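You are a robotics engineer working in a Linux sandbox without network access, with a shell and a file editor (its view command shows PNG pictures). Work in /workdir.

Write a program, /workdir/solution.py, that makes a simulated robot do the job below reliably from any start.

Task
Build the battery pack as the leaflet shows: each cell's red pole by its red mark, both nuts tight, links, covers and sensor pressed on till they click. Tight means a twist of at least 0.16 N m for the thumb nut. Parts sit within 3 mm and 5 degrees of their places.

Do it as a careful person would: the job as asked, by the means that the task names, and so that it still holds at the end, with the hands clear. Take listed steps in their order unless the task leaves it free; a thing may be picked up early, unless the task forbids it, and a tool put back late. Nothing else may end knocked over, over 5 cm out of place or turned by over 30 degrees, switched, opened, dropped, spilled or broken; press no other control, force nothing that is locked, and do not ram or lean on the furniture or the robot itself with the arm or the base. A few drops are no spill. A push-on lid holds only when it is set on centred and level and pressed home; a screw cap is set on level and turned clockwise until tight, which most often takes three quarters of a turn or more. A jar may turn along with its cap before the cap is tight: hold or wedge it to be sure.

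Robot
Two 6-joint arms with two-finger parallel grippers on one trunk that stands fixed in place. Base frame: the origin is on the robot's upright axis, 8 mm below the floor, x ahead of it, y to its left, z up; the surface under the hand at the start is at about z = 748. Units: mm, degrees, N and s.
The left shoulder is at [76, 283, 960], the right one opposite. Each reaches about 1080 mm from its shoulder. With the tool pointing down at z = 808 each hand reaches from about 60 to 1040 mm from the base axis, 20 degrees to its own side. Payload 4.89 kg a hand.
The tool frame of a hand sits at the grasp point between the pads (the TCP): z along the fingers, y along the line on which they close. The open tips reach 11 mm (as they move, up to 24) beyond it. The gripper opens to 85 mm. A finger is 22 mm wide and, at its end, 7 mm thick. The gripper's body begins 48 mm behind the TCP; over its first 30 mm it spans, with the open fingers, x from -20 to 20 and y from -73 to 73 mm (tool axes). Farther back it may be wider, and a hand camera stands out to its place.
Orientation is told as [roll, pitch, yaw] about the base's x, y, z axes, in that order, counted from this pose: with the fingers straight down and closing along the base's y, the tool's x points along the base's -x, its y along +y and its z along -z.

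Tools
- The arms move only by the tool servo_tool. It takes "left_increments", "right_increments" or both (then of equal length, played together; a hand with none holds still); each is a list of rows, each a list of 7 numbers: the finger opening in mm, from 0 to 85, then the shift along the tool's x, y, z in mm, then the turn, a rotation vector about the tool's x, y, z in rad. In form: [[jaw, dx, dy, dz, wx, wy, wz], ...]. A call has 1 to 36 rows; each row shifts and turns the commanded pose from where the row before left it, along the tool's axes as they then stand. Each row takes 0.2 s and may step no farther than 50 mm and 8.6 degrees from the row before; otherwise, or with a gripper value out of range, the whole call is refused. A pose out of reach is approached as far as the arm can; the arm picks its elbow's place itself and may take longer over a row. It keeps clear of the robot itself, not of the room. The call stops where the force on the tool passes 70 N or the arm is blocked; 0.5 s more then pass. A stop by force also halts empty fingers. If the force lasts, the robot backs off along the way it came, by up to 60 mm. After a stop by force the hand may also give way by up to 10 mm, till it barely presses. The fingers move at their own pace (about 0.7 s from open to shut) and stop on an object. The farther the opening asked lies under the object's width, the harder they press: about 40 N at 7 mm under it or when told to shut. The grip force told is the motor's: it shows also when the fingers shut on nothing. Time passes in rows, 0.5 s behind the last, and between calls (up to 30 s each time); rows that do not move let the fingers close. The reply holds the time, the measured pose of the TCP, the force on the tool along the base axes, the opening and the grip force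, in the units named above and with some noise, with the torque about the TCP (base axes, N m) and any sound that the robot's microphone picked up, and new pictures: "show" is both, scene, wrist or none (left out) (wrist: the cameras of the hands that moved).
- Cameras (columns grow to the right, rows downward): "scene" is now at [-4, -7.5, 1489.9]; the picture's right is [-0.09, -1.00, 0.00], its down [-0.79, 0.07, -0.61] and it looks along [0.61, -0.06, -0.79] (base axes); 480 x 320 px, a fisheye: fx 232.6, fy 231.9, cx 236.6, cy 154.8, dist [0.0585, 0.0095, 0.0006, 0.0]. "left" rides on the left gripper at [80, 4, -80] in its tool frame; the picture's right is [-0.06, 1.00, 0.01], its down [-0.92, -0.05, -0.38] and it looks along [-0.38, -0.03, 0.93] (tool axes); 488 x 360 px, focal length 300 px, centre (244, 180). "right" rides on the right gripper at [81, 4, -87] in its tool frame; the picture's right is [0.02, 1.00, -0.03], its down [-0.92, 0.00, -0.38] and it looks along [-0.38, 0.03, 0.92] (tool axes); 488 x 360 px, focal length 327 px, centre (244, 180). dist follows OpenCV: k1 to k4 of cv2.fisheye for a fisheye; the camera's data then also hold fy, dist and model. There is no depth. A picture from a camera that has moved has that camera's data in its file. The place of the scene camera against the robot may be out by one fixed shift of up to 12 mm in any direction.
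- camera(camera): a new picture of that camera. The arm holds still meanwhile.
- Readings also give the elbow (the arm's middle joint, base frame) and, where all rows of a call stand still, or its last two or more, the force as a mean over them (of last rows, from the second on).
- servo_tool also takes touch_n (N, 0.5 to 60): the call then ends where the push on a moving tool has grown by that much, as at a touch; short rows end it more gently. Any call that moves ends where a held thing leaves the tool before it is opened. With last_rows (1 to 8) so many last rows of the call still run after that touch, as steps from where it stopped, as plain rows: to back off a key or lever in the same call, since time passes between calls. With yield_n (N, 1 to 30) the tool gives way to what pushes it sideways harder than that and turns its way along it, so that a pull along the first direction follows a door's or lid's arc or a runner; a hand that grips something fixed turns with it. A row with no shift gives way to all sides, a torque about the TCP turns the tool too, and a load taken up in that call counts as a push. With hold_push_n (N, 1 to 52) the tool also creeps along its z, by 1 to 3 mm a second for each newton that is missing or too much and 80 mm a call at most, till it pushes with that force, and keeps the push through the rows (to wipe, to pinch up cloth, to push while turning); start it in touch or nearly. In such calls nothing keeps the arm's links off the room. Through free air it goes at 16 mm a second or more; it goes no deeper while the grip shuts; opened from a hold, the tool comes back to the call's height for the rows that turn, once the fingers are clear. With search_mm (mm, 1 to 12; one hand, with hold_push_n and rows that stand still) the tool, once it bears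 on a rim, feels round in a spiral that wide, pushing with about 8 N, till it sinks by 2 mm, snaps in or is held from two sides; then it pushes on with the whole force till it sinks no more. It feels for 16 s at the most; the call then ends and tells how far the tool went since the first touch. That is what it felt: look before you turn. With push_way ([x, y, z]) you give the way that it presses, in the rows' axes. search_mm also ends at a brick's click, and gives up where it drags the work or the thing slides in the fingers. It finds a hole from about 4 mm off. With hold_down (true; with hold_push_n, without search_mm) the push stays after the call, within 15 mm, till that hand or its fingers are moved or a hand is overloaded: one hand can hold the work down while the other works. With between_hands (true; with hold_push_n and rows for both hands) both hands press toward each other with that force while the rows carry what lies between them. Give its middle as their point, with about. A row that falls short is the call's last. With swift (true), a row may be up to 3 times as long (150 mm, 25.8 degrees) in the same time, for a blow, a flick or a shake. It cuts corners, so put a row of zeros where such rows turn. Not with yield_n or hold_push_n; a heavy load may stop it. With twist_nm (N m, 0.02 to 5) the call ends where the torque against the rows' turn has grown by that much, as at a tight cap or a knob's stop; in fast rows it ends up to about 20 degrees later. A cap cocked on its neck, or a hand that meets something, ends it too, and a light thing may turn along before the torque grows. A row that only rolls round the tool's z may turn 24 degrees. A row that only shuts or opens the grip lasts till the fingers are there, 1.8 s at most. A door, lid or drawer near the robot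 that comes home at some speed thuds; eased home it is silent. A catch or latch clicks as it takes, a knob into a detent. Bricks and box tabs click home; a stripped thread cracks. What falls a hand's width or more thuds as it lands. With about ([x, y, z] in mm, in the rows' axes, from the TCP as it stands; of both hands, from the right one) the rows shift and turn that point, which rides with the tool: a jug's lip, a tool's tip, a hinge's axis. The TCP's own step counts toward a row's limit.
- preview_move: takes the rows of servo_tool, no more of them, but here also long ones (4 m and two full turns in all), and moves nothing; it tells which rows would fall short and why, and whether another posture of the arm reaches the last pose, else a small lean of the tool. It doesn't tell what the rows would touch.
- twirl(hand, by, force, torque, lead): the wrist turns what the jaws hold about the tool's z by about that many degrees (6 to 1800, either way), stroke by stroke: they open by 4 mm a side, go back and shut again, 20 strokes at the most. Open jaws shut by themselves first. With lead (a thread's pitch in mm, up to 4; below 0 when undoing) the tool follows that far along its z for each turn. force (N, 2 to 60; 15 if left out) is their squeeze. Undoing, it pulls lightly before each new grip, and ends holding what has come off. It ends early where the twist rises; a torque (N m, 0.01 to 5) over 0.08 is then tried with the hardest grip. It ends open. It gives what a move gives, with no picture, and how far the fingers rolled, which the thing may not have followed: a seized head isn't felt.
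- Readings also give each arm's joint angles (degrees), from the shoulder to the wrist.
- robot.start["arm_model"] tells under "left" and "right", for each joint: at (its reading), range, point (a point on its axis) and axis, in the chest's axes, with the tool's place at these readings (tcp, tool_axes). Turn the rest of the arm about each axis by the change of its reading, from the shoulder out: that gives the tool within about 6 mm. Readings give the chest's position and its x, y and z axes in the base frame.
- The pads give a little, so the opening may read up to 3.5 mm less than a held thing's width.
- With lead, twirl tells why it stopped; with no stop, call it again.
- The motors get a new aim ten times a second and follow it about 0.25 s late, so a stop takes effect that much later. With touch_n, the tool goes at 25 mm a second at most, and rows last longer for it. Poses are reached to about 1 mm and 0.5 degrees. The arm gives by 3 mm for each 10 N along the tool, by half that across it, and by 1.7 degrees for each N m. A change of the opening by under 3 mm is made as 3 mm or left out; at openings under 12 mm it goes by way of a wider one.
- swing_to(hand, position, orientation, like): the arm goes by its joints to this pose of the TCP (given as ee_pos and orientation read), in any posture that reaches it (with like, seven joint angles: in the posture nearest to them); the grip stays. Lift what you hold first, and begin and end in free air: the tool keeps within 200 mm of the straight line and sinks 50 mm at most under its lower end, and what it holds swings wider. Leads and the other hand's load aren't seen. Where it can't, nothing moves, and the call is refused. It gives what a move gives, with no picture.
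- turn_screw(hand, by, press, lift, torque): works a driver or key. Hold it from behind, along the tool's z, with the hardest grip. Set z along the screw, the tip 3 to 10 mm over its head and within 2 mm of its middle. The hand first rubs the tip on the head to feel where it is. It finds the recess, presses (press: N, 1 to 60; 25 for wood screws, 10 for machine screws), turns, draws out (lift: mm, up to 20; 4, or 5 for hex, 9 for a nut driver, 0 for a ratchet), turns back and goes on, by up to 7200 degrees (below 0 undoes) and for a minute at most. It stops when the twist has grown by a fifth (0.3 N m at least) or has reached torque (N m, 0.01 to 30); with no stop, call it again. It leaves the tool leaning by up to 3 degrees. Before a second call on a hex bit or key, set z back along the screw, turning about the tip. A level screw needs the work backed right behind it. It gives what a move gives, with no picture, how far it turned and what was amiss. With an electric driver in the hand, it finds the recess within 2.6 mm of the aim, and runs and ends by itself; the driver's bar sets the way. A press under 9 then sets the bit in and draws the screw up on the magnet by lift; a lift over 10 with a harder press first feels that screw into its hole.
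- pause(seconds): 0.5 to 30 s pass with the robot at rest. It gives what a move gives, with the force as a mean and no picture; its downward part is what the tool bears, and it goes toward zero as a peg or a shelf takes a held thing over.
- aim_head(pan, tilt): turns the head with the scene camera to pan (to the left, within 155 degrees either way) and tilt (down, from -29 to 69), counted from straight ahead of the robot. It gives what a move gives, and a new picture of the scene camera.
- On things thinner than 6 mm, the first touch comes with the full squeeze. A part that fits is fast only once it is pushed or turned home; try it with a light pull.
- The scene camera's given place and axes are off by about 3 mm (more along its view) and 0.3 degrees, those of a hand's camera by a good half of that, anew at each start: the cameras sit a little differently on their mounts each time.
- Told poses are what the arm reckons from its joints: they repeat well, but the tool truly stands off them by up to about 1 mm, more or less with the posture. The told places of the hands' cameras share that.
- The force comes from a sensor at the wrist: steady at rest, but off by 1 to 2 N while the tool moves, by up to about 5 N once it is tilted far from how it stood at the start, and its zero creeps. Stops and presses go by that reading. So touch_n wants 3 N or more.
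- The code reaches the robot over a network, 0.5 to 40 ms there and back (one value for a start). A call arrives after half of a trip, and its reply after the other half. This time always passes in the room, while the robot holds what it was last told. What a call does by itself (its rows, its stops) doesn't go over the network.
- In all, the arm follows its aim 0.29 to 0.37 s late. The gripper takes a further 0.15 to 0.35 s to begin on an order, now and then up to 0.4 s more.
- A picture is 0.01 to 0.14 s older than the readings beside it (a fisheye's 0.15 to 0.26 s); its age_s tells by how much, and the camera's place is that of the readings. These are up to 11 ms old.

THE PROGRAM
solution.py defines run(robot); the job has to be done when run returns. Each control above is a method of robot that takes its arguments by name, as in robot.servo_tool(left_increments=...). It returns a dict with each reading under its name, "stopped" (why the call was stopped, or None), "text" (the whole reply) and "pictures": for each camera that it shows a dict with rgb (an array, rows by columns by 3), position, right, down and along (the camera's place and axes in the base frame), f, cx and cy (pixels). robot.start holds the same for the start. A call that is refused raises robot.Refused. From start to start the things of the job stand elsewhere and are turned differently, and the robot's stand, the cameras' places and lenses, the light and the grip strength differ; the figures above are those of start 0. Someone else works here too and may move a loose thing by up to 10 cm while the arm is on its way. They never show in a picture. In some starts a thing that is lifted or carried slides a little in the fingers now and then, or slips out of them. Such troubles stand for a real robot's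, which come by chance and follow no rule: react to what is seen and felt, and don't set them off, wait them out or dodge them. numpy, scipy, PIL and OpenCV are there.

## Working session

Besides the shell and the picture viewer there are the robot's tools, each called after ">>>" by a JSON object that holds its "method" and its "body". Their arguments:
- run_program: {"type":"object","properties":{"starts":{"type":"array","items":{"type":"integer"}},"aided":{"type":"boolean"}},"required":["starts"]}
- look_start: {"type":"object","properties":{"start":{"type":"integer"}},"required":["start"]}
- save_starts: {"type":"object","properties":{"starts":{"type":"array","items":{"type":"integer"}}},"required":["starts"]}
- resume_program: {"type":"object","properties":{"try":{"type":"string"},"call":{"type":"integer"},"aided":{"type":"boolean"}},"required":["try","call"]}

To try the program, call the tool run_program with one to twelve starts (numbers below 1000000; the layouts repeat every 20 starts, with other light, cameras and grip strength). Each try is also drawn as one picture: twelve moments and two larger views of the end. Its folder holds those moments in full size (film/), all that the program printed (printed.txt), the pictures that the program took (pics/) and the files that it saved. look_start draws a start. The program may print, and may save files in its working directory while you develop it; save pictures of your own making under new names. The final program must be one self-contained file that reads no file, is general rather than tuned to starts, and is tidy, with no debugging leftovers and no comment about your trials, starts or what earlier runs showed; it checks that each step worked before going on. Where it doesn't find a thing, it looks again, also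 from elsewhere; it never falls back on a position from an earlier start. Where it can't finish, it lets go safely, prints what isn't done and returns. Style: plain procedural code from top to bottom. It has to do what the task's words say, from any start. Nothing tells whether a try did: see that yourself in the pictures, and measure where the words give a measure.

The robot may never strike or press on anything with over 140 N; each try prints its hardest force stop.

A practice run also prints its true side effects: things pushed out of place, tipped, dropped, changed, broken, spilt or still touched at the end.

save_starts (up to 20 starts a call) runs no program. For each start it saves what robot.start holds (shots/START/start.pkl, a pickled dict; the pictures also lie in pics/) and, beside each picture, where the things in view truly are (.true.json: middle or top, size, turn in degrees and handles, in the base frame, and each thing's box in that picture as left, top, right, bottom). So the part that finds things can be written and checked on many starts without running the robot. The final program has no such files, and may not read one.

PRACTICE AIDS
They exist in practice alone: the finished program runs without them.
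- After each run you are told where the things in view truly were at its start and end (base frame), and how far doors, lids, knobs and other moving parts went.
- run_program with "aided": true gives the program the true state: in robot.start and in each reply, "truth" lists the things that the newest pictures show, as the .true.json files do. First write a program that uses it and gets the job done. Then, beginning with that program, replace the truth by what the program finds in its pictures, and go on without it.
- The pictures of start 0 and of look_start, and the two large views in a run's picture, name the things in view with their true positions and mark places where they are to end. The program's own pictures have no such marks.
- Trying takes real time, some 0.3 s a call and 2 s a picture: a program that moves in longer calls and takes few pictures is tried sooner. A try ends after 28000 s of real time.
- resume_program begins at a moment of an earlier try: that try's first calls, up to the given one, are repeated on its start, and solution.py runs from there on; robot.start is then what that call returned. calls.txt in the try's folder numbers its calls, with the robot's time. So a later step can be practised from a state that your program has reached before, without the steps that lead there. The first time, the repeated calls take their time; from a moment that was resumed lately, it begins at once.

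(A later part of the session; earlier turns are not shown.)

```bash
cd /workdir && cat src/60_travel* src/10_motion*; cat ev.sh lg.sh; cat exp5.py
```

```text
# ---------------------------------------------------------------- moving about and looking

IMPOSSIBLE = 1000.0


def strain(hand, poses, opening, without=(), wanted=15.0):
    """What speaks against each pose: a joint near its limit, or too little room."""
    slack = np.array([posture(hand, pose)["slack"] for pose in poses])
    costs = np.maximum(0, 25 - slack) + IMPOSSIBLE * (slack < 2)
    if np.any(slack >= 2):
        room = clearance(hand, np.array(poses)[slack >= 2], opening, without)
        costs[slack >= 2] += 60 * np.maximum(0, 1 - room / wanted) ** 2 + IMPOSSIBLE * (room < wanted / 3 - 2.5)
    return costs


def within_reach(hand, pose):
    """The pose, shifted toward or away from the shoulder as far as the arm needs."""
    if posture(hand, pose)["slack"] >= 2:
        return pose
    outward, roll = unit((pose[:3, 3] - STATE[hand]["arm"]["base"])[:2]), posture(hand, pose)["roll"]
    for step in sorted(range(-300, 301, 10), key=abs):
        moved = with_roll(hand, shift(*outward * step) @ pose, roll)
        if posture(hand, moved)["slack"] >= 2:
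            return moved
    return pose


def route(hand, start, goal, level, pace):
    """Up to a level, across, and down."""
    first, last = (within_reach(hand, raised(pose, max(0, level - pose[2, 3]))) for pose in (start, goal))
    path = [start]
    for one, other in ((start, first), (first, last), (last, goal)):
        for pose in sweep(hand, one, other, pace):
            path += straight(path[-1], within_reach(hand, pose), pace + 1)
        path.append(path[-1])
    return path[1:] + straight(path[-1], goal, pace)


def free_way(hand, goal):
    """The lowest free way for a hand to a pose, if there is one."""
    side = STATE[hand]
    start, opening = side["aim"], side["opening"] if side["load"] else side["jaw"]
    lowest, options = max(min(start[2, 3], goal[2, 3]), STATE["safe_level"]), []
    for level in np.arange(lowest, max(lowest + 1, STATE["table"] + 500), 30):
        path = np.array([start] + route(hand, start, goal, level, 20))
        room, wanted = clearance(hand, path, opening), 18
        for end in (0, -1):
            gone = [np.linalg.norm((pose - path[end])[:2, 3]) + 2 * apart(pose, path[end])[1] for pose in path]
            wanted = np.minimum(wanted, room[end] - 2 + 0.25 * np.array(gone))
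        options.append((np.max(wanted - room), level))
        if options[-1][0] <= 0:
            break
    lack, level = min(options)
    return [start, *route(hand, start, goal, level, 25 if side["load"] else 40)] if lack < 9 else []


def follow(hand, path, show=None):
    """Leads a hand along a way and makes sure that it has got to the end."""
    if not path:
        raise Trouble(f"the {hand} hand has no free way to the place")
    side, goal = STATE[hand], path[-1]
    for _ in range(2):
        reply = play({hand: path + [goal]}, show=show)
        trim_aim(hand)
        if "left the tool" in str(reply["stopped"]):
            raise Trouble("it has slipped out of the fingers")
        if reply["stopped"]:
            STATE["safe_level"] = min(side["pose"][2, 3] + 80, STATE["table"] + 350)
            raise Trouble(f"the {hand} hand met something on its way")
        if apart(side["pose"], goal)[0] < 4:
            return
        if apart(side["pose"], goal)[0] > 25:
            break
        path = straight(side["aim"], goal, 10)
    raise Trouble(f"the {hand} hand did not get where it was sent")


def travel(hand, goal, show=None):
    follow(hand, free_way(hand, goal), show)


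def ready_fingers(hand, opening):
    """Sets the opening of the empty fingers for the next way, rising first if they need more room to move."""
    side = STATE[hand]
    if abs(opening - side["opening"]) > 2:
        poses = [within_reach(hand, raised(side["aim"], height)) for height in range(0, 121, 20)]
        room = np.min([clearance(hand, poses, width) for width in np.linspace(side["opening"], opening, 4)], 0)
        rise = np.argmax(room >= min(8, room.max() - 2))
        if rise:
            play({hand: [step for lower, upper in zip(poses, poses[1:rise + 1]) for step in straight(lower, upper)]})
    side["jaw"] = opening


def eye_poses(hand, eye, target):
    """The tool poses that put the hand's camera at a place, looking at a point, and what speaks against each."""
    way = unit(np.subtract(target, eye))
    camera = shift(*eye) @ spin(*unit(np.cross(-UP, way)) * angle_between(-UP, way)) @ DOWNWARD
    poses = [camera @ spin(z=roll) @ spin(x=-4) @ inverse(STATE[hand]["mount"]) for roll in range(0, 360, 15)]
    now = posture(hand, STATE[hand]["aim"])["roll"]
    effort = [0.5 * angle_between(pose[:3, 2], -UP) + 0.05 * abs(posture(hand, pose)["roll"] - now) for pose in poses]
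    return poses, strain(hand, poses, 85, wanted=30) + effort


def look_from(hand, eyes, target):
    """Takes a picture of a point from the first of the places that the camera can get to, if there is one."""
    for eye in eyes:
        poses, costs = eye_poses(hand, eye, target)
        if costs.min() < IMPOSSIBLE:
            take_turn(hand)
            ready_fingers(hand, 85)
            path = free_way(hand, poses[np.argmin(costs)])
            if path:
                follow(hand, path, show="wrist")
                return [STATE[hand]["view"]]
    return []


def sight_blocked(eye, target):
    """How badly tall things and parts stand between an eye and a point."""
    tall = STATE["tall"].query(np.linspace(eye, target, 14)[:-3])[0].min() < 25
    return 2 * tall + any(behind(eye, target[None], part["pose"], np.array(SHAPES[part["kind"]]["blocks"]) * STATE["scale"])[0]
                          for part in STATE["parts"] if distance_to_blocks(part, target) > 2)


def look_round(hand, target, distance, ways):
    """Pictures of a point from several ways, each given as a heading and an angle from the upright."""
    views = []
    for azimuth, slant in ways:
        eyes = [target + apply(spin(z=azimuth + aside) @ spin(y=slant * steeper), UP) * distance * farther
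                for steeper in (1, 0.7, 0.3) for farther in (1, 1.25, 1.6) for aside in (0, 25, -25, 55, -55)]
        views += look_from(hand, (eye for badly in (0, 1) for eye in eyes if sight_blocked(eye, target) == badly), target)
    return views


def park(hand):
    """Takes a hand up and out of the other's way."""
    ready_fingers(hand, 85)
    travel(hand, parked(hand))


def take_turn(hand):
    """Parks the hand that worked last when the other one is to work."""
    if STATE["working"] not in (hand, None):
        park(STATE["working"])
    STATE["working"] = hand


"""Builds the battery pack: barriers, cells, top frame, nuts, links, sensor and covers.

Lengths are in mm and angles in degrees. A pose is a 4 x 4 matrix in the base frame.
"""
import cv2
import numpy as np
from scipy import ndimage
from scipy.spatial import cKDTree
from scipy.spatial.transform import Rotation

HANDS = ("left", "right")
UP = np.array([0.0, 0.0, 1.0])
DOWNWARD = np.diag([-1.0, 1.0, -1.0, 1.0])
TABLE_TINT = np.array([1.04, 1.04, 0.92])
STEP_NOISE = np.array([0.4, 0.4, 0.4, 0.2, 0.2, 0.2])
STATE = {}


class Trouble(Exception):
    """A step did not work out; the text says what was seen or felt."""


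# ---------------------------------------------------------------- poses

def shift(x=0.0, y=0.0, z=0.0):
    pose = np.eye(4)
    pose[:3, 3] = x, y, z
    return pose


def spin(x=0.0, y=0.0, z=0.0):
    """The turn by a rotation vector."""
    pose = np.eye(4)
    pose[:3, :3] = cv2.Rodrigues(np.radians([x, y, z]))[0]
    return pose


def inverse(pose):
    return np.linalg.inv(pose)


def apply(pose, points):
    return np.asarray(points, float) @ pose[:3, :3].T + pose[:3, 3]


def turn_of(pose):
    return Rotation.from_matrix(pose[:3, :3]).as_rotvec(degrees=True)


def unit(vectors):
    vectors = np.asarray(vectors, float)
    return vectors / np.maximum(np.linalg.norm(vectors, axis=-1, keepdims=True), 1e-9)


def heading(vector):
    return float(np.degrees(np.arctan2(vector[1], vector[0])))


def angle_between(first, second):
    return float(np.degrees(np.arccos(np.clip(unit(first) @ unit(second), -1, 1))))


def apart(first, second):
    """Distance and angle between two poses."""
    step = inverse(first) @ second
    return float(np.linalg.norm(step[:3, 3])), float(np.linalg.norm(turn_of(step)))


def stepped(change):
    """The pose for three shifts and a rotation vector."""
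    return shift(*change[:3]) @ spin(*change[3:6])


def change_of(pose):
    return np.r_[pose[:3, 3], turn_of(pose)]


def raised(pose, height):
    return shift(z=height) @ pose


def moved_to(pose, position):
    result = pose.copy()
    result[:3, 3] = position
    return result


# ---------------------------------------------------------------- the arms

def arm_dimensions(start, hand):
    model = start["arm_model"][hand]
    points, across = np.array(model["point"]), np.array(model["axis"][1])
    flat = points - np.outer(points @ across, across)
    return {"base": points[0] + start["chest position"],
            "upper": np.linalg.norm(flat[3] - flat[0]),
            "fore": np.linalg.norm(flat[4] - flat[3]),
            "side": (points[6] - points[0]) @ across,
            "wrist": abs((points[6] - points[5]) @ model["axis"][5]),
            "tool": abs((model["tcp"] - points[5]) @ model["axis"][6])}


def posture(hand, pose):
    """Where the arm's corners stand for a tool pose, and the slack left before a joint's limit."""
    arm = STATE[hand]["arm"]
    along = pose[:3, 2]
    head = pose[:3, 3] - arm["tool"] * along
    out = head - arm["base"]
    azimuth = np.arctan2(out[1], out[0]) - np.arcsin(np.clip(arm["side"] / np.hypot(*out[:2]), -1, 1))
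    ahead = np.array([np.cos(azimuth), np.sin(azimuth), 0.0])
    across = np.array([-ahead[1], ahead[0], 0.0])
    link = unit(np.cross(along, across))
    knuckle = head - arm["wrist"] * link
    wrist = knuckle - arm["side"] * across
    far, high = (wrist - arm["base"]) @ ahead, wrist[2] - arm["base"][2]
    span = np.hypot(far, high)
    bend = (span ** 2 + arm["upper"] ** 2 - arm["fore"] ** 2) / (2 * span * arm["upper"])
    rise = np.arctan2(high, far) + np.arccos(np.clip(bend, -1, 1))
    elbow = arm["base"] + arm["upper"] * (np.cos(rise) * ahead + np.sin(rise) * UP)
    roll = float(np.degrees(np.arctan2(link @ pose[:3, 1], -link @ pose[:3, 0])))
    slack = min(arm["upper"] + arm["fore"] - 5 - span, far - 190, np.hypot(*head[:2]) - 240, 4 * (164 - abs(roll)),
                4 * (62 - abs(angle_between(along, across) - 90)))
    joints = [arm["base"] + arm["side"] * across, elbow + arm["side"] * across, elbow, wrist, knuckle, head]
    return {"joints": np.array(joints), "roll": roll, "slack": slack}


def with_roll(hand, pose, roll):
    return pose @ spin(z=roll - posture(hand, pose)["roll"])


def tip_reach(opening):
    """How far the finger tips stand beyond the grasp point."""
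    return float(np.interp(opening, [0, 6, 15, 25, 35, 45, 55, 70, 85],
                           [24.0, 24.0, 24.0, 23.6, 22.8, 21.5, 19.6, 16.0, 10.7]))


def note(reply):
    """Keeps the readings, sounds and pictures of a reply."""
    STATE["clicked"] |= any(sound in str(reply.get("heard")) for sound in ("snap", "click"))
    for hand in HANDS:
        side = STATE[hand]
        if hand + "_ee_pos" in reply:
            pose = shift(*reply[hand + "_ee_pos"])
            pose[:3, :3] = Rotation.from_euler("xyz", reply[hand + "_orientation"], degrees=True).as_matrix()
            side["pose"] = pose @ DOWNWARD
            side["opening"] = reply[hand + "_grip_width"]
            side["twist"] = reply[hand + "_wrist_torque"][2]
        if hand in reply.get("pictures", {}):
            side["view"] = make_view(hand, reply["pictures"][hand])
    return reply


def play(paths, **options):
    """Leads each hand through its list of poses and keeps track of the commanded pose."""
    count = max(len(path) for path in paths.values())
    show = options.pop("show", None)
    for first in range(0, count, 36):
        rows = {}
        for hand, path in paths.items():
            side = STATE[hand]
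            rows[hand + "_increments"] = []
            for index in range(first, min(first + 36, count)):
                step = inverse(side["aim"]) @ path[min(index, len(path) - 1)]
                move, turn = np.round(step[:3, 3], 1), np.round(np.radians(turn_of(step)), 3)
                rows[hand + "_increments"].append(np.r_[side["jaw"], move, turn].tolist())
                side["aim"] = side["aim"] @ shift(*move) @ spin(*np.degrees(turn))
        if show and first + 36 >= count:
            options["show"] = show
        try:
            reply = note(STATE["robot"].servo_tool(**rows, **options))
        except STATE["robot"].Refused as refusal:
            for hand in paths:
                STATE[hand]["aim"] = STATE[hand]["pose"]
            raise Trouble(f"a move was refused: {refusal}")
        if reply["stopped"]:
            break
    for hand in paths:
        side = STATE[hand]
        if reply["stopped"] or "hold_push_n" in options or "out of reach" in reply["text"]:
            side["aim"] = side["pose"]
    return reply


def trim_aim(hand):
    """In free air: draws the reckoned commanded pose toward the measured one, which moves in coarse steps."""
    side = STATE[hand]
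    miss = change_of(inverse(side["aim"]) @ side["pose"])
    side["aim"] = side["aim"] @ stepped(miss - np.clip(0.6 * miss, -STEP_NOISE, STEP_NOISE))


def straight(start, goal, pace=40.0):
    """Poses along a straight line, at most pace mm apart."""
    distance, angle = apart(start, goal)
    count = int(max(1, np.ceil(distance / pace), np.ceil(angle / 8)))
    turn = turn_of(inverse(start) @ goal)
    return [moved_to(start @ spin(*turn * share), start[:3, 3] + share * (goal[:3, 3] - start[:3, 3]))
            for share in np.arange(1, count + 1) / count]


def sweep(hand, start, goal, pace=40.0):
    """Like straight, but the wrist turns the way round that its last joint allows."""
    first, last = posture(hand, start)["roll"], posture(hand, goal)["roll"]
    lean = unit(np.cross(start[:3, 2], goal[:3, 2])) * angle_between(start[:3, 2], goal[:3, 2])
    distance = np.linalg.norm(goal[:3, 3] - start[:3, 3])
    count = int(max(1, np.ceil(distance / pace), np.ceil(np.hypot(last - first, np.linalg.norm(lean)) / 7)))
    path = [start]
    for share in np.arange(1, count + 1) / count:
        pose = moved_to(spin(*lean * share) @ start, start[:3, 3] + share * (goal[:3, 3] - start[:3, 3]))
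        path += straight(path[-1], with_roll(hand, pose, first + share * (last - first)), pace + 1)
    return path[1:]


#!/bin/bash
# ev.sh try from [to] : only the events
W=400 ./lg.sh $1 $2 $3 | grep " plan \|PRINT\| lies \| where \|STOP\|WAY\|leant\| new \|fit take\|fit hold\|out of reach" | grep -v "tighten\|where case\|where frame.*tilt 0.0\|where holder" | sed -e 's/ F \[.*STOP:stopped in row/ STOP/; s/ moved \[[^]]*\]\( \[[^]]*\]\)\?//; s/on_edge //' | cut -c1-${W:-130}
#!/bin/bash
# lg.sh try from [to] : log lines of these calls, shortened
awk -v a=$2 -v b=${3:-99999} '{n=substr($1,2,length($1)-2)+0; if(n>=a&&n<=b)print}' /workdir/runs/$1/log.txt | sed -e "s/{'show': 'wrist'}/P/; s/, 'show': 'wrist'//; s/ t=[0-9.]*//; s/STOP:stopped in row \([0-9]*\) ([a-z]* hand): the force on the tool changed.*/TOUCH \1/; s/  */ /g; s/, /,/g" | cut -c1-${W:-230}
_run=run;_advance=advance
def advance(step,base):
    snapshot(step['kind']);return _advance(step,base)
_print=print
def print(*a,**k):
    if 'file' not in k:log('PRINT',*a);a=(f'[{CALLS[0]}]',*[str(x)[:150] for x in a])
    _print(*a,**k)
def run(robot):
    robot=Spy(robot)
    try:
        if RESUME:restore(robot,*RESUME);build();wind_up()
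        else:_run(robot)
    except Trouble as e: print(e)
    finally: finish()
```

```bash
cd /workdir && cat harness.py; ls runs | wc -l; du -sh runs; df -h . | tail -1
```

```text
# ================= development harness =================
import pickle,zlib,base64,sys,traceback
np.set_printoptions(precision=2,suppress=True,linewidth=200)
LOG=open('log.txt','w');CALLS=[0];LIMIT=[1000];FITS=[];VIEWS={};TRUTH=[]
def log(*a): print(f'[{CALLS[0]}]',*a,file=LOG,flush=True)
def bare(v): return {k:v[k] for k in('hand','told','f','centre','tool','opening','n')}
class Spy:
    def __init__(s,r): s.r=r;s.start=r.start;s.Refused=r.Refused
    def __getattr__(s,name):
        def call(**k):
            assert CALLS[0]<LIMIT[0],'call limit';r=getattr(s.r,name)(**k);CALLS[0]+=1
            who='>'.join(f.name for f in traceback.extract_stack()[-5:-1] if f.name not in('play','run','stay','go','wrapped'))
            h=k.get('hand') or [h for h in HANDS if h+'_increments' in k][0]
            extra=[l for l in r['text'].split('\n') if l.strip() and not l.startswith(('left_','right_','chest','head pan','time_s','truth','left joints','right joints','stopped in','stops so far','hardest press'))]
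            log(who,h[0],len(k.get(h+'_increments',[])),{a:b for a,b in k.items() if 'incre' not in a and a!='hand'} or '',f"t={r.get('time_s')}",r.get(h+'_ee_pos'),'F',r.get(h+'_ft_force'),'T',r.get(h+'_wrist_torque'),'w',r.get(h+'_grip_width'),r.get(h+'_grip_force'),'STOP:'+str(r['stopped'])[:90] if r.get('stopped') else '',' / '.join(extra)[:400])
            if r.get('truth'):TRUTH.append((CALLS[0],[{a:t[a] for a in('name','centre','yaw','tilt','foot_top_z') if a in t} for t in r['truth']]))
            return r
        return call
_make_view=make_view
def make_view(hand,p):
    v=_make_view(hand,p);v['n']=CALLS[0];VIEWS[(CALLS[0],hand)]=dict(bare(v),png=cv2.imencode('.png',v['rgb'])[1]);return v
_fit_edges=fit_edges
def fit_edges(kind,pose,views,doubt,others=(),axes=None,**k):
    p,q=_fit_edges(kind,pose,views,doubt,others,axes,**k);who=sys._getframe(1).f_code.co_name
    if who not in('new_parts','how_it_lies','measure_hold','<genexpr>','weighed','<listcomp>','where_expected'):
        A=shift(*apply(pose,middle_of(kind))) if axes is None else axes;d=inverse(A)@p@inverse(pose)@A
        log('  fit',who,kind,'on_edge %.2f'%q,'moved',d[:3,3],turn_of(d),'at',p[:3,3],'yaw %.1f tilt %.1f'%(heading(p[:,0]),angle_between(p[:3,2],UP)))
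        FITS.append(dict(n=CALLS[0],who=who,kind=kind,before=pose,pose=p,q=q,views=[(v['n'],v['hand']) for v in views],others=[{'kind':o['kind'],'pose':o['pose']} for o in others]))
    return p,q
_mh=measure_hold
def measure_hold(hand,*a):
    S=STATE[hand];b=S['pose']@S['hold'];r=_mh(hand,*a);p=S['pose']@S['hold'];A=S['pose']@shift(z=15);k=S['load']['kind'];q=_fit_edges(k,p,[S['view']],[.01]*6,reaches=(2,))[1]
    log('  fit hold',k,'on_edge %.2f'%q,'moved',change_of(inverse(A)@p@inverse(b)@A),'at',p[:3,3])
    FITS.append(dict(n=CALLS[0],who='hold',kind=k,before=b,pose=p,q=q,views=[(S['view']['n'],hand)],others=[]));return r
_how=how_it_lies
def how_it_lies(kind,middle,views,others):
    p,q,l=_how(kind,middle,views,others);log('  lies',kind,'on_edge %.2f lead %.2f'%(q,l),'at',p[:3,3],'z axis',p[:3,2])
    FITS.append(dict(n=CALLS[0],who='lies',kind=kind,before=shift(*middle),pose=p,q=q,views=[(v['n'],v['hand']) for v in views],others=[{'kind':o['kind'],'pose':o['pose']} for o in others]));return p,q,l
_where=where_expected
def where_expected(part,views):
    p,q=_where(part,views);log('  where',part['kind'],'on_edge %.2f'%q,'moved',(p-part['pose'])[:3,3],'at',p[:3,3],'yaw %.1f tilt %.1f'%(heading(p[:,0]),angle_between(p[:3,2],UP)))
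    FITS.append(dict(n=CALLS[0],who='where',kind=part['kind'],before=part['pose'],pose=p,q=q,views=[(v['n'],v['hand']) for v in views],others=[{'kind':o['kind'],'pose':o['pose']} for o in all_but(part)]));return p,q
_new=new_parts
def new_parts(kind,views,low,high,fallen=False):
    r=_new(kind,views,low,high,fallen);log('  new',kind,*[f"{np.round(centre_of(p)).astype(int)}{p['score']:.2f}" for p in r[:5]]);return r
_plan=make_plan
def make_plan(part,base,seat):
    p=_plan(part,base,seat);log('  plan',part['kind'],p.get('hand'),'lean %.0f'%angle_between(p.get('pose',DOWNWARD)[:3,2],-UP),'fuss %.0f'%p.get('fuss',0),'cost %.0f'%p['cost'],p.get('base',{}).get('kind','table'),p.get('goal',np.eye(4))[:3,3]);return p
def packed():
    S={k:v for k,v in STATE.items() if k!='robot'}
    for h in HANDS:S[h]={k:v for k,v in S[h].items() if k!='view'}
    for k in('tall','low'):S[k]=np.round(S[k].data*2).astype(np.int16)
    return zlib.compress(pickle.dumps(S))
def snapshot(tag=''):
    open(f'state{CALLS[0]}.bin','wb').write(packed());log('=== snapshot',tag)
def restore(robot,blob,n):
    S=pickle.loads(zlib.decompress(base64.b64decode(blob)));STATE.update({'clicked':False,'safe_level':0,'dice':np.random.default_rng(0),**S},robot=robot);CALLS[0]=n
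    for k in('tall','low'):STATE[k]=cKDTree(S[k]/2)
    note(robot.start)
def finish():
    pickle.dump((VIEWS,FITS,TRUTH,packed()),open('data.pkl','wb'))
_free_way=free_way
def free_way(hand,goal):
    p=_free_way(hand,goal)
    if not p:log('  NOWAY',hand,STATE[hand]['aim'][:3,3],goal[:3,3])
    else:
        room=clearance(hand,np.array(p),STATE[hand]['opening'] if STATE[hand]['load'] else STATE[hand]['jaw'])
        if room.min()<min(room[0],room[-1],18)-2.5 or room.min()<4:log('  TIGHTWAY',hand,'room %.0f %.0f %.0f'%(room[0],room.min(),room[-1]),p[room.argmin()][:3,3])
    return p
131
8.3G	runs
/dev/vda        252G   11G   72G  13% /
```

```bash
cd /workdir && cp -r src src_v6 && for d in runs/03[1-6]* runs/02[7-9]* runs/030*; do [ -f $d/log.txt ] || continue; awk -v d=$(basename $d) '/=== snapshot/{k=$4" "$5} /left the tool/{ if(!drop) print d, $1, k, $2} /PRINT DROP/{drop=0}' $d/log.txt; done | sed 's/build>//; s/advance>//' | awk '{print $3,$4,$5}' | sort | uniq -c | sort -rn; ls runs | cut -c1-3 | uniq -c | tail -14
```

```text
      5 link set_down>travel>follow 
      3 link insert>travel>follow 
      3 cell insert>travel>follow 
      3 cell carry>insert>travel 
      3 cell PRINT 
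      2 sensor insert>travel>follow 
      2 link carry>set_down>travel 
      2 link PRINT 
      2 frame insert>travel>follow 
      2 frame free_hands 
      2 cell carry>lift 
      2 barrier insert>travel>follow 
      1 set_down>travel>follow  
      1 red cover insert>travel>follow
      1 nut set_down>travel>follow 
      1 nut insert>travel>follow 
      1 frame take>set_jaws 
      1 frame set_down>travel>follow 
      1 frame carry>lift 
      1 cell free_hands 
      1 black cover carry>insert>travel
      1 black cover PRINT
      1 barrier carry>insert 
      1 025
      2 026
      2 027
      1 028
      6 029
      6 030
      8 031
      8 032
      8 033
      8 034
      4 035
      6 036
      6 037
      7 038
```

```bash
cd /workdir && export OMP_NUM_THREADS=1 OPENBLAS_NUM_THREADS=1 && cat ed.py | head -30; ./ev.sh 038_start155 0 | cut -c1-150 | head -120
```

```text
def sub(f,a,b):
    s=open(f).read();assert s.count(a)==1,(f,a[:60],s.count(a));open(f,'w').write(s.replace(a,b))
import glob,re
def where(name):
    for f in sorted(glob.glob('/workdir/src/*.py')):
        s=open(f).read();m=re.search(r'^def '+name+r'\(.*?(?=^\S|\Z)',s,re.S|re.M)
        if m:return f,s,m
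    raise KeyError(name)
def put(code,name=None):
    "replace the function `name` (default: last def in code) by code"
    name=name or re.findall(r'^def (\w+)',code,re.M)[-1];f,s,m=where(name)
    open(f,'w').write(s[:m.start()]+(code.strip()+'\n\n\n' if code.strip() else '')+s[m.end():])
def rep(a,b):
    fs=[f for f in glob.glob('/workdir/src/*.py') if a in open(f).read()];assert len(fs)==1,(a[:60],fs);sub(fs[0],a,b)
if __name__=='__main__':
    import sys
    for n in sys.argv[1:]:print(where(n)[2].group().rstrip()+'\n')
[25] new cell [671 60 776]1.81 [518 295 778]1.72 [436 62 777]1.63 [494 167 777]1.53 [ 895 -104 769]0.60
[25] new barrier [774 136 772]2.29 [778 181 773]2.25 [769 91 772]2.20 [1114 139 779]1.63 [1026 -686 775]1.45
[25] new frame [ 496 -285 742]2.00 [ 914 -290 751]1.09 [ 898 -163 746]0.90 [ 883 -416 742]0.87
[25] new link [ 581 -509 746]2.56 [ 769 -409 745]2.41 [ 735 -340 747]2.16 [ 757 -404 761]1.49
[25] new nut [ 722 -255 747]2.41 [ 792 -334 746]2.35
[25] new holder [ 768 -196 744]2.88 [ 601 -342 743]1.89 [ 589 -456 747]1.68 [ 596 -400 739]1.66
[25] new sensor [ 712 -169 744]2.53
[25] new red cover [ 691 -600 747]2.48 [395 92 749]0.34 [432 82 746]0.29
[25] new black cover [ 593 -285 747]2.47 [ 615 -467 745]1.49 [ 598 -378 740]1.41 [ 630 -338 743]1.17
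[41] where barrier 0.75 at [769.25 90.99 743.01] yaw -95.7 tilt 0.1
[41] plan barrier left lean 0 fuss 0 cost 1 case [ 643.59 -100.01 748.99]
[44] fit take barrier 0.65 at [769.42 90.74 743.02] yaw -95.7 tilt 0.1
[50] PRINT DROP barrier [-234. 106. 193.]
[50] PRINT barrier: it has slipped out of the fingers
[54] where barrier 0.16 at [769.76 88.39 745.61] yaw -94.2 tilt 0.1
[54] lies barrier 0.85 lead 0.39 at [775.12 90.48 752.18] z axis [-0.32 -0.03 0.95]
[54] plan barrier left lean 19 fuss 0 cost 1 case [643.5 -99.97 748.66]
[57] fit take barrier 0.49 at [774.85 90.33 752.18] yaw 84.2 tilt 18.9
[61] fit hold barrier 0.80 at [ 644.05 -100.67 805.56]
[67] where barrier 0.81 at [774.15 135.77 742.89] yaw -95.7 tilt 0.1
[67] plan barrier left lean 0 fuss 0 cost 1 case [ 640.56 -131.9 749.12]
[70] fit take barrier 0.68 at [774.02 135.57 742.89] yaw -95.8 tilt 0.1
[76] PRINT DROP barrier [-23. 10. 193.]
[76] PRINT barrier: it has slipped out of the fingers
[82] new barrier
[86] new barrier [959 108 799]1.51 [ 697 -158 765]0.74
[89] lies barrier 0.38 lead 0.03 at [971.47 106.82 736.15] z axis [0.66 0.75 0.04]
[91] lies barrier 0.36 lead 0.30 at [979.69 117.45 742.15] z axis [0.67 0.74 0. ]
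[93] lies barrier 0.70 lead 0.20 at [645.79 -53.12 768.76] z axis [-0.11 -0.99 0. ]
[95] lies barrier 0.44 lead 0.09 at [ 637.88 -119.07 771.77] z axis [0.11 0.99 0. ]
[117] new barrier
[117] plan barrier right lean 0 fuss 0 cost 247 table [457.38 -96.38 740.77]
[118] fit take barrier 0.05 at [ 637.9 -119.08 771.77] yaw 83.6 tilt 90.0
[118] PRINT barrier: it is not where it was
[121] where barrier 0.27 at [ 638.27 -117.71 773.91] yaw 83.8 tilt 89.5
[121] lies barrier 0.22 lead 0.06 at [ 688.65 -183.64 740.64] z axis [0.32 0.95 0. ]
[123] where barrier 0.10 at [ 638.55 -118.07 771.15] yaw 83.9 tilt 89.6
[123] lies barrier 0.00 lead 0.31 at [ 644.13 -101.34 748.39] z axis [0. 0. 1.]
[128] new barrier [ 696 -163 759]0.58
[130] lies barrier 0.26 lead 0.10 at [ 730.87 -166.4 740.41] z axis [-0.13 -0.99 -0. ]
[132] lies barrier 0.20 lead 0.01 at [ 690.6 -187.78 747.54] z axis [ 0.92 -0.4 0. ]
[137] new barrier [ 321 -341 806]1.81 [959 236 793]1.61
[139] lies barrier 0.47 lead 0.04 at [ 187.53 -407.56 764.42] z axis [0.67 0.17 0.73]
[143] lies barrier 0.26 lead 0.14 at [ 188.55 -413.46 756.05] z axis [0. 0. 1.]
[146] lies barrier 0.56 lead 0.11 at [1011.57 294.48 779.57] z axis [-0.24 -0.97 -0.01]
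[149] lies barrier 0.56 lead 0.24 at [1011.78 294.24 780.62] z axis [-0.24 -0.97 -0.01]
[149] plan barrier left lean 21 fuss 20 cost 207 table [502.62 -51.13 740.77]
[150] fit take barrier 0.08 at [1011.77 294.5 780.63] yaw 12.7 tilt 90.5
[150] PRINT barrier: it is not where it was
[153] where barrier 0.33 at [1010.09 294.75 780.44] yaw -29.1 tilt 89.8
[153] lies barrier 0.61 lead 0.25 at [1011.57 294.32 780.15] z axis [-0.25 -0.97 0. ]
[153] plan barrier left lean 30 fuss 37 cost 224 table [502.62 -51.13 740.77]
[154] fit take barrier 0.11 at [1011.58 294.59 780.16] yaw -104.3 tilt 90.0
[154] PRINT barrier: it is not where it was
[157] where barrier 0.33 at [1009.85 294.75 780.61] yaw -104.2 tilt 89.7
[157] lies barrier 0.59 lead 0.24 at [1012.28 294.08 780.5 ] z axis [-0.25 -0.97 0. ]
[159] where barrier 0.38 at [1012.51 293.84 780.51] yaw -104.3 tilt 89.9
[159] lies barrier 0.64 lead 0.28 at [996.19 231.97 780.06] z axis [0.25 0.97 0.01]
[159] plan barrier left lean 11 fuss 17 cost 270 table [ 480. -105.75 740.77]
[160] fit take barrier 0.10 at [996.11 232.41 780.06] yaw -2.1 tilt 89.7
[160] PRINT barrier: it is not where it was
[163] where barrier 0.27 at [996.35 232.23 780.74] yaw -32.2 tilt 90.5
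[163] lies barrier 0.59 lead 0.17 at [995.91 232.25 779.85] z axis [0.25 0.97 0.01]
[165] where barrier 0.36 at [997.08 231.9 780.09] yaw -6.6 tilt 89.8
[165] lies barrier 0.62 lead 0.24 at [996.22 232.12 779.76] z axis [0.25 0.97 0.01]
[165] plan barrier left lean 13 fuss 53 cost 279 table [502.62 -51.13 740.77]
[166] fit take barrier 0.19 at [996.25 232.47 779.77] yaw 16.3 tilt 89.5
[166] PRINT barrier: it is not where it was
[169] where barrier 0.35 at [994.41 232.56 780.75] yaw -5.6 tilt 89.9
[169] lies barrier 0.58 lead 0.16 at [1011.7 294.25 780.62] z axis [-0.25 -0.97 0. ]
[171] where barrier 0.36 at [996.6 232. 780.83] yaw -18.4 tilt 90.1
[171] lies barrier 0.65 lead 0.32 at [1011.68 294.16 780.67] z axis [-0.24 -0.97 -0.01]
[171] plan barrier left lean 13 fuss 54 cost 276 table [502.62 -51.13 740.77]
[172] fit take barrier 0.34 at [1011.22 293.66 780.69] yaw 0.9 tilt 90.5
[174] PRINT barrier: the fingers stand 48.0 mm apart,which does not fit the part
[181] lies barrier 0.64 lead 0.17 at [999.74 227.83 780.71] z axis [0.3 0.96 0. ]
[183] lies barrier 0.55 lead 0.20 at [999.7 227.82 780.38] z axis [0.3 0.95 0. ]
[187] new barrier [1182 91 774]0.88
[187] PRINT barrier: no camera gets a view of the place
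[190] where barrier 0.35 at [998.33 228.44 780.36] yaw 166.7 tilt 89.9
[190] lies barrier 0.61 lead 0.30 at [999.51 228.13 780.24] z axis [0.3 0.95 0. ]
[190] plan barrier left lean 20 fuss 20 cost 310 table [ 480. -105.75 740.77]
[191] fit take barrier 0.15 at [999.61 228.27 780.25] yaw -17.2 tilt 90.0
[191] PRINT barrier: it is not where it was
[194] where barrier 0.35 at [998.36 228.27 780.75] yaw -107.3 tilt 90.3
[194] lies barrier 0.57 lead 0.22 at [1018.15 289.12 780.11] z axis [-0.29 -0.96 0. ]
[196] look_round>look_from>follow l 34 P [987.2,270.4,887.1] F [0.0,0.4,-0.6] T [-0.07,0.01,0.03] w 85.2 0.0 the left forearm lean
[197] look_round>look_from>follow l 2 P [988.6,259.2,887.1] STOP 2 (left hand): the arm was blocked (forearm on something outside)
[197] PRINT barrier: the left hand met something on its way
[200] where barrier 0.36 at [1000.23 227.8 780.7 ] yaw -107.3 tilt 90.1
[200] lies barrier 0.58 lead 0.13 at [1018.24 289.18 780.26] z axis [-0.29 -0.96 0. ]
[202] look_round>look_from>follow l 36 [970.6,261.1,962.8] STOP 35 (left hand): the arm was blocked; the commanded pose is now the
[202] PRINT barrier: the left hand met something on its way
[205] where barrier 0.36 at [1000.04 227.63 780.97] yaw -107.3 tilt 90.2
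[205] lies barrier 0.55 lead 0.25 at [1018.23 288.9 780.42] z axis [-0.29 -0.96 -0. ]
[206] NOWAY left [984.18 269.51 886.26] [989.2 278.01 885.91]
[208] where barrier 0.39 at [1000.13 227.52 780.66] yaw -107.3 tilt 90.2
[208] lies barrier 0.63 lead 0.30 at [1018.36 288.81 780.19] z axis [-0.29 -0.96 -0. ]
[208] plan barrier left lean 32 fuss 37 cost 319 table [502.62 -51.13 740.77]
[209] fit take barrier 0.05 at [1018.27 289. 780.19] yaw -15.2 tilt 90.1
[209] PRINT barrier: it is not where it was
[213] where barrier 0.33 at [1017.05 289.47 780.42] yaw -22.6 tilt 89.8
[213] lies barrier 0.56 lead 0.17 at [1019.2 288.98 780.49] z axis [-0.3 -0.95 0. ]
[213] NOWAY left [977.76 262.92 884.5 ] [989.71 278.18 885.94]
[216] where barrier 0.39 at [1019.44 288.69 780.46] yaw -13.5 tilt 90.1
[216] lies barrier 0.60 lead 0.25 at [999.64 227.87 780.09] z axis [0.3 0.95 0. ]
[216] plan barrier left lean 10 fuss 17 cost 320 table [502.62 -51.13 740.77]
[217] fit take barrier 0.12 at [999.87 228.54 780.1 ] yaw 72.6 tilt 90.0
[217] PRINT barrier: it is not where it was
[221] where barrier 0.36 at [998.08 228.49 780.46] yaw -107.3 tilt 90.3
[221] lies barrier 0.59 lead 0.17 at [999.41 228.03 779.99] z axis [0.3 0.96 0. ]
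[224] where barrier 0.40 at [1000.56 227.52 780.18] yaw 72.7 tilt 89.9
[224] lies barrier 0.61 lead 0.27 at [1018.65 288.91 780.04] z axis [-0.3 -0.96 0. ]
[224] plan barrier left lean 20 fuss 27 cost 372 table [502.62 -51.13 740.77]
[225] fit take barrier 0.12 at [1018.6 289.11 780.04] yaw -107.3 tilt 90.0
[225] PRINT barrier: it is not where it was
[225] PRINT FAILED barrier
[226] PRINT not done: barrier,barrier,cell,cell,cell,cell,frame,nut,nut,link,link,link,sensor,red cover,black cover
```

```bash
cd /workdir && cat src/20_view* src/30_shapes*
```

```text
# ---------------------------------------------------------------- pictures

def make_view(hand, picture):
    """A hand camera's picture with what is needed to measure in it."""
    told = shift(*picture["position"])
    told[:3, :3] = Rotation.from_matrix(np.array([picture["right"], picture["down"], picture["along"]]).T).as_matrix()
    return {"hand": hand, "rgb": np.asarray(picture["rgb"]), "told": told, "f": picture["f"],
            "centre": np.array([picture["cx"] - 0.5, picture["cy"] - 0.5]),
            "tool": STATE[hand]["pose"], "opening": STATE[hand]["opening"]}


def camera_pose(view):
    return view["told"] @ STATE[view["hand"]]["mount_error"]


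def project(view, points):
    local = apply(inverse(camera_pose(view)), points)
    return local[..., :2] / np.maximum(local[..., 2:], 1.0) * view["f"] + view["centre"]


def sample(image, pixels, border=0.0):
    """The image's values at a two-dimensional array of pixel places."""
    pixels = np.clip(pixels, -9, 9999).astype(np.float32)
    return cv2.remap(image, pixels[..., 0], pixels[..., 1], cv2.INTER_LINEAR, borderValue=(border,) * 4)


def corners(low, high):
    return np.array([[x, y, z] for x in (low[0], high[0]) for y in (low[1], high[1]) for z in (low[2], high[2])], float)


def open_sight(view):
    """One for the pixels that the hand's own fingers do not hide."""
    if "sight" not in view:
        mask = np.ones(view["rgb"].shape[:2], np.float32)
        half, tip = view["opening"] / 2, tip_reach(view["opening"])
        for side in (-1, 1):
            outline = np.vstack([corners((-13, side * (half - 0.5), tip - 45), (13, side * (half + 15), tip + 2)),
                                 corners((-18, side * (half + 5), tip - 60), (18, side * (half + 33), tip - 40))])
            pixels = project(view, apply(view["tool"], outline))
            cv2.fillConvexPoly(mask, cv2.convexHull(np.round(pixels).astype(np.int32)), 0)
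        view["sight"] = mask
    return view["sight"]


def table_colour(views):
    """The commonest colour among the bright, even stretches of these pictures."""
    pixels = []
    for view in views:
        small = cv2.resize(view["rgb"], None, fx=0.25, fy=0.25, interpolation=cv2.INTER_AREA).astype(np.float32)
        even = cv2.morphologyEx(small.mean(2), cv2.MORPH_GRADIENT, np.ones((5, 5))) < 14
        pixels.append(small[even])
    pixels = np.vstack(pixels)
    return np.median(pixels[pixels.sum(1) > 0.75 * np.percentile(pixels.sum(1), 90)], axis=0)


def balanced(view):
    """The picture with the camera's colour cast taken out, the table being about one in brightness."""
    if "balanced" not in view:
        view["balanced"] = (view["rgb"] * (TABLE_TINT / STATE[view["hand"]]["table_colour"])).astype(np.float32)
    return view["balanced"]


def level_grid(low, high, step, level):
    xs, ys = np.arange(low[0], high[0], step), np.arange(low[1], high[1], step)
    return np.stack(np.broadcast_arrays(xs[:, None], ys[None, :], level), -1).astype(float)


def level_homography(view, grid):
    """Takes a level grid's column and row to the view's pixel."""
    local = apply(inverse(camera_pose(view)), [grid[0, 1], grid[1, 0], grid[0, 0]])
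    lens = np.array([[view["f"], 0, view["centre"][0]], [0, view["f"], view["centre"][1]], [0, 0, 1]])
    return lens @ np.array([local[0] - local[2], local[1] - local[2], local[2]]).T


def from_above(view, image, grid):
    """The image laid onto a level grid of points, and where the view shows the grid."""
    mapping, size, flags = level_homography(view, grid), grid.shape[1::-1], cv2.INTER_LINEAR | cv2.WARP_INVERSE_MAP
    ahead = mapping[2, 2] + mapping[2, 0] * np.arange(size[0]) + mapping[2, 1] * np.arange(size[1])[:, None] > 20
    shown = cv2.warpPerspective(open_sight(view), mapping, size, flags=flags) > 0.99
    return cv2.warpPerspective(image, mapping, size, flags=flags), shown & ahead


# ---------------------------------------------------------------- what the parts look like

HUES = {"red": (1, 13, 0.30), "orange": (20, 10, 0.45), "yellow": (49, 10, 0.42),
        "tan": (46, 22, 0.22), "green": (125, 32, 0.20), "blue": (206, 14, 0.38)}
CHANNELS = {"red": (0.8, -0.55, -0.25), "orange": (0.6, -0.1, -0.7), "yellow": (0.3, 0.25, -0.85),
            "tan": (0.7, 0.2, -0.7), "green": (-0.75, 0.55, -0.2), "blue": (-0.8, 0.0, 0.55),
            "dark": (-0.58, -0.58, -0.58), "black": (-0.58, -0.58, -0.58),
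            "light": (0.58, 0.58, 0.58), "lit from above": (0.58, 0.58, 0.58), "any": (0.0, 0.0, 0.0)}
PITCH, ROW, STUD, PIN = 31.4, 15.7, 79.45, 6.5
FLOOR, RIB, WALL, DECK, LID = 4.6, 9.7, 44.6, 78.2, 84.3
BAYS = PITCH * np.array([-1.5, -0.5, 0.5, 1.5])
ROUND = ("nut", "sensor", "red cover", "black cover")
LAID_IN = ("barrier", "cell", "frame")


def ramp(values, middle, width):
    return np.clip((values - middle) / width + 0.5, 0, 1)


def colour_map(view, colour):
    """How well each pixel fits a colour, from zero to one."""
    if colour not in view:
        hue, strength, value = cv2.split(cv2.cvtColor(cv2.GaussianBlur(balanced(view), (0, 0), 0.6), cv2.COLOR_RGB2HSV))
        if colour == "dark":
            view[colour] = ramp(value, 0.66, -0.4) * ramp(strength * value, 0.22, -0.1)
        elif colour == "grey":
            blueness = balanced(view)[..., 2] - balanced(view)[..., 0]
            view[colour] = ramp(value - 4 * blueness, 0.6, -0.3) * ramp(strength * value, 0.24, -0.1)
        elif colour == "light":
            view[colour] = ramp(value, 0.9, 0.8) * ramp(strength, 0.2, -0.15)
        elif colour == "pale":
            blueness = cv2.GaussianBlur(balanced(view)[..., 2] - balanced(view)[..., 1], (0, 0), 1.0) / (value + 0.01)
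            view[colour] = ramp(blueness + 0.08 * value, 0, 0.07) * ramp(value, 0.75, 0.3) * ramp(strength, 0.25, -0.1)
        elif colour == "table":
            tint = cv2.GaussianBlur(balanced(view), (0, 0), 1.0) / TABLE_TINT.astype(np.float32)
            view[colour] = ramp(np.ptp(tint, axis=2) / (value + 0.01), 0.085, -0.04) * ramp(value, 0.6, 0.2)
            view[colour] *= ramp(cv2.morphologyEx(value, cv2.MORPH_TOPHAT, np.ones((15, 15))), 0.2, -0.1)
        elif colour == "black":
            around = cv2.morphologyEx(value, cv2.MORPH_CLOSE, np.ones((61, 61)))
            view[colour] = ramp(value / (around + 0.001), 0.65, -0.4) * ramp(strength, 0.35, -0.15)
        elif colour == "metal":
            shine = cv2.morphologyEx(np.log(value + 0.05), cv2.MORPH_GRADIENT, np.ones((7, 7)))
            view[colour] = ramp(shine, 0.45, 0.4) * ramp(strength, 0.35, -0.15)
        elif colour == "bright line":
            view[colour] = ramp(cv2.morphologyEx(value, cv2.MORPH_TOPHAT, np.ones((9, 9))), 0.15, 0.3)
        else:
            middle, spread, least = HUES[colour]
            off = np.abs((hue - middle + 180) % 360 - 180)
            view[colour] = ramp(off, spread + 1, -8) * ramp(strength, least, 0.12) * ramp(value, 0.2, 0.1)
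    return view[colour]


def rectangle(x0, x1, y0, y1, z):
    (x0, x1), (y0, y1) = sorted((x0, x1)), sorted((y0, y1))
    return np.array([[x0, y0, z], [x1, y0, z], [x1, y1, z], [x0, y1, z]], float)


def circle(x, y, z, radius, count=20):
    angles = np.arange(count) * 2 * np.pi / count
    return np.c_[x + radius * np.cos(angles), y + radius * np.sin(angles), np.full(count, float(z))]


def cylinder(radius, bottom, top):
    return np.vstack([circle(0, 0, bottom, radius), circle(0, 0, top, radius)])


def lattice(xs, ys, zs):
    return np.stack(np.meshgrid(xs, ys, zs), -1).reshape(-1, 3).astype(float)


def surroundings(low, high):
    """Points 5 mm outside a box."""
    return np.delete(lattice(*np.linspace(np.subtract(low, 5), np.add(high, 5), 3).T), 13, 0)


def case_shape():
    marks = [(rectangle(side * 61.4, side * 90.8, -33.3, 33.3, DECK), "any") for side in (-1, 1)]
    reds, plain = [], []
    for x, side in zip(BAYS, (1, -1, 1, -1)):
        marks += [(rectangle(x - 10, x + 10, side * 27.4, side * 33.3, WALL), "red"),
                  (rectangle(x - 10, x + 10, side * 6.7, side * 24.6, FLOOR), "red")]
        for points, sign in ((reds, side), (plain, -side)):
            points += [lattice([x - 6, x, x + 6], sign * 30.3, WALL), lattice([x - 5, x + 5], sign * 14, FLOOR)]
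    towers = lattice([-86, -68, 68, 86], [-28, -12, 12, 28], DECK)
    label = lattice([70, 76, 82], -33.3, [58, 70])
    return {"colour": "grey", "marks": marks, "solid": None, "rests": [np.eye(4)],
            "blocks": [((61.4, -33.3, 0), (90.8, 33.3, DECK)), ((-90.8, -33.3, 0), (-61.4, 33.3, DECK)),
                       ((-62, 27.4, 0), (62, 33.3, WALL)), ((-62, -33.3, 0), (62, -27.4, WALL)),
                       ((77, -2.5, DECK), (82, 2.5, 91)), ((-82, -2.5, DECK), (-77, 2.5, 91))],
            "spots": [(np.vstack(reds), UP, "red", 0.6), (np.vstack(plain), UP, "red", -0.4),
                      (np.vstack([towers, lattice([-85, -40, 0, 40, 85], [-28, 0, 28], 5)]), None, "grey", 0.4),
                      (label, (0, -1, 0), "red", 0.08), (label, (0, -1, 0), "grey", -0.08)]}


def cell_shape():
    green = lattice([-10, 10], [-22, 0, 22], [6, 25, 45])
    return {"colour": "green", "silhouette": True, "solid": np.vstack([corners((-13, -25.2, 0), (13, 25.2, 72)), corners((-11.9, -26.3, 0), (11.9, 26.3, 72))]),
            "rests": [np.eye(4), spin(y=90), spin(y=-90), spin(x=90), spin(x=-90), spin(x=180)],
            "key": ("red", (0, ROW, 73.4), 6),
            "marks": [(rectangle(-10.75, 10.75, 7.8, 23.55, 73.4), "dark"),
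                      (rectangle(-10.75, 10.75, -23.55, -7.8, 73.4), "dark")],
            "blocks": [((-13.1, -26.4, 0), (13.1, 26.4, 73.4)),
                       ((-3, 12.7, 73.4), (3, 18.7, 90)), ((-3, -18.7, 73.4), (3, -12.7, 90))],
            "spots": [(green, None, "green", 0.6), (surroundings((-13, -26, 0), (13, 26, 72)), None, "green", -0.4),
                      (lattice([-7, 7], [11, 20], 73.4), UP, "red", 0.3),
                      (lattice([-7, 7], [-11, -20], 73.4), UP, "dark", 0.2),
                      (lattice([-7, 7], [-4, 4], 73.4), UP, "light", 0.15),
                      (lattice([-7, 7], [-15, 0, 15], 73.4), UP, "green", -0.2),
                      (lattice(0, [-ROW, ROW], [79, 83, 87]), None, "metal", 0.25),
                      (lattice(0, [-ROW, ROW], [-6, -10, -14]), None, "metal", -0.25)]}


def barrier_shape():
    shape = small_shape("tan", corners((-1.6, -29.5, 0), (1.6, 29.5, 63)))
    rim = np.vstack([lattice(0, [-34, 34], [10, 31, 53]), lattice(0, [-20, 0, 20], [-4.5, 67.5])])
    ends = [(-29.5, 63), (29.5, 63), (29.5, 0), (-29.5, 0), (-29.5, 63)]
    edges = [np.array([(-1.6, *one), (1.6, *one), (1.6, *other), (-1.6, *other)]) for one, other in zip(ends, ends[1:])]
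    return dict(shape, marks=[(edge, "lit from above") for edge in edges], rests=[np.eye(4), spin(y=90), spin(x=90)],
                spots=[(lattice(0, [-25, -9, 9, 25], [5, 22, 41, 58]), None, "tan", 1.0), (rim, None, "tan", -0.7)])


def racked_barrier_shape():
    return dict(barrier_shape(), key=("bright line", (0, 0, 63), 4), feet=(4,), spots=[
        (lattice(0, [-26, -13, 0, 13, 26], [30, 45, 59]), None, "tan", 0.6),
        (np.vstack([lattice(0, [-35, 35], [40, 62]), lattice(0, [-15, 15], 72)]), None, "tan", -0.3),
        (lattice(0, np.linspace(-27, 27, 7), 63), UP, "bright line", 0.5),
        (lattice([-7, 7], [-20, 0, 20], 63), UP, "bright line", -0.3),
        (lattice([-16, 16], [-30, 0, 30], 12), UP, "dark", 0.5)])


def frame_shape():
    holes = [(x, ROW, 3.55) for x in BAYS] + [(x, -ROW, 3.55) for x in BAYS[1:3]]
    holes += [(0, ROW, 2.5), (STUD, 0, 3.3), (-STUD, 0, 3.3)]
    discs = [(BAYS[0], -ROW, 10.67), (BAYS[3], -ROW, 10.67)]
    marks = [(circle(x, y, 6, radius, 14), "dark") for x, y, radius in holes + discs]
    marks += [(circle(x, y, 0, radius, 14)[::-1], "dark") for x, y, radius in holes]
    marks += [(rectangle(side * 65.05, side * 87.2, -26.15, -14.95, 6), "dark") for side in (-1, 1)]
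    marks += [(rectangle(-90.8, 90.8, -27.5, 27.5, z)[::way], "light") for z, way in ((6, 1), (0, -1))]
    printed = np.vstack([circle(BAYS[3], -ROW, 6, 7, 6), lattice([69, 76, 83], -20.5, 6)])
    plain = np.vstack([lattice([-85, -62, -31, 31, 62, 85], [8, 23], 6), lattice([-28, 0, 28], [-22, -5], 6)])
    rim = np.vstack([lattice([-75, -31, 31, 75], [-23, 23], 0), lattice([-86, 86], [-20, -9, 9, 20], 0)])
    beyond = np.vstack([lattice([-75, -31, 31, 75], [-34, 34], 0), lattice([-97, 97], [-20, -9, 9, 20], 0)])
    return {"colour": "red", "solid": None, "rests": [spin(x=turn) for turn in (0, 60, -60, 180, 120, -120)],
            "key": ("red", (BAYS[3], -ROW, 6), 7), "marks": marks, "blocks": [((-90.8, -27.5, 0), (90.8, 27.5, 6))],
            "spots": [(printed, UP, "red", 0.4), (printed * (-1, 1, 1), UP, "dark", 0.35), (plain, UP, "light", 0.45),
                      (rim, -UP, "pale", 1.1), (beyond, -UP, "pale", -0.9), (lattice([-76, 76], [-20, 20], 0), -UP, "red", -1.5)]}


def small_shape(colour, solid, holes=(), pin=False):
    low, high = solid.min(0), solid.max(0)
    middle, half = (low + high) / 2, (high - low) / 2
    inside = middle + half * lattice([-0.65, 0, 0.65], [-0.55, 0.55], [-0.7, 0.7])
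    shape = {"colour": colour, "silhouette": True, "solid": solid, "rests": [np.eye(4), spin(x=90), spin(x=180)], "blocks": [(low, high)],
             "sockets": holes, "marks": [(circle(x, 0, 0, 3.85, 12)[::-1], "dark") for x in holes],
             "spots": [(inside, None, colour, 1.0), (surroundings(low, high), None, colour, -0.9)]}
    if pin:
        dots = lattice([-1, 1], [-1, 1], [3, 5])
        shape["spots"] += [(-dots, None, "metal", 0.3), (dots + (high[2] + 1) * UP, None, "metal", -0.2)]
    return shape


def nut_shape():
    shape = small_shape("blue", np.vstack([cylinder(11.8, 4, 14.6), circle(0, 0, 0, 6)]))
    return dict(shape, marks=[(circle(0, 0, 14.6, 3.1, 12), "dark")], rests=shape["rests"][:2])


def holder_shape():
    shape = small_shape("black", corners((-13.8, -13.8, 0), (13.8, 13.8, 11.4)))
    shape["spots"] += [(circle(0, 0, 6, 12.5), None, "black", 0.5), (circle(0, 0, 6, 40, 40), None, "dark", -2.0)]
    return dict(shape, marks=[(circle(0, 0, 11.4, 2.85), "dark")], rests=[np.eye(4)])


COVER = np.vstack([cylinder(7.75, 0, 16.7), circle(0, 0, 19.7, 5.8)])
LINK = np.vstack([rectangle(-22.5, 22.5, -6.2, 6.2, 0), rectangle(-22.4, 22.4, -6.85, 6.85, 16), rectangle(-21.6, 21.6, -6, 6, 16.7)])
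SENSOR = np.vstack([cylinder(5.7, 0, 22.3), circle(0, 0, 23.3, 5.1)])
SHAPES = {"case": case_shape(), "cell": cell_shape(), "barrier": barrier_shape(), "racked barrier": racked_barrier_shape(),
          "frame": frame_shape(), "nut": nut_shape(), "holder": holder_shape(), "rack": {"blocks": [((-22.5, -42, 0), (22.5, 42, 23))]},
          "link": dict(small_shape("orange", LINK, holes=(-ROW, ROW)), rests=[np.eye(4), spin(x=90), spin(x=180), spin(y=90)]),
          "sensor": dict(small_shape("yellow", SENSOR, pin=True), feet=(0, 12)),
          "red cover": small_shape("red", COVER, holes=(0,)),
          "black cover": small_shape("black", COVER, holes=(0,))}
SHAPES["overturned frame"] = dict(SHAPES["frame"], rests=SHAPES["frame"]["rests"][3:], key=("pale", (55, 0, 0), 14))
SHAPES["black cover"]["spots"].append((surroundings((-14, -14, -5), (14, 14, 25)), None, "dark", -1.0))


def middle_of(kind):
    blocks = np.array(SHAPES[kind]["blocks"][:2 if kind == "case" else 1], float)
    return blocks.mean((0, 1)) * STATE["scale"]


def centre_of(part):
    return apply(part["pose"], middle_of(part["kind"]))


def corners_of(kind):
    return np.vstack([corners(*block) for block in SHAPES[kind]["blocks"]]) * STATE["scale"]
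```

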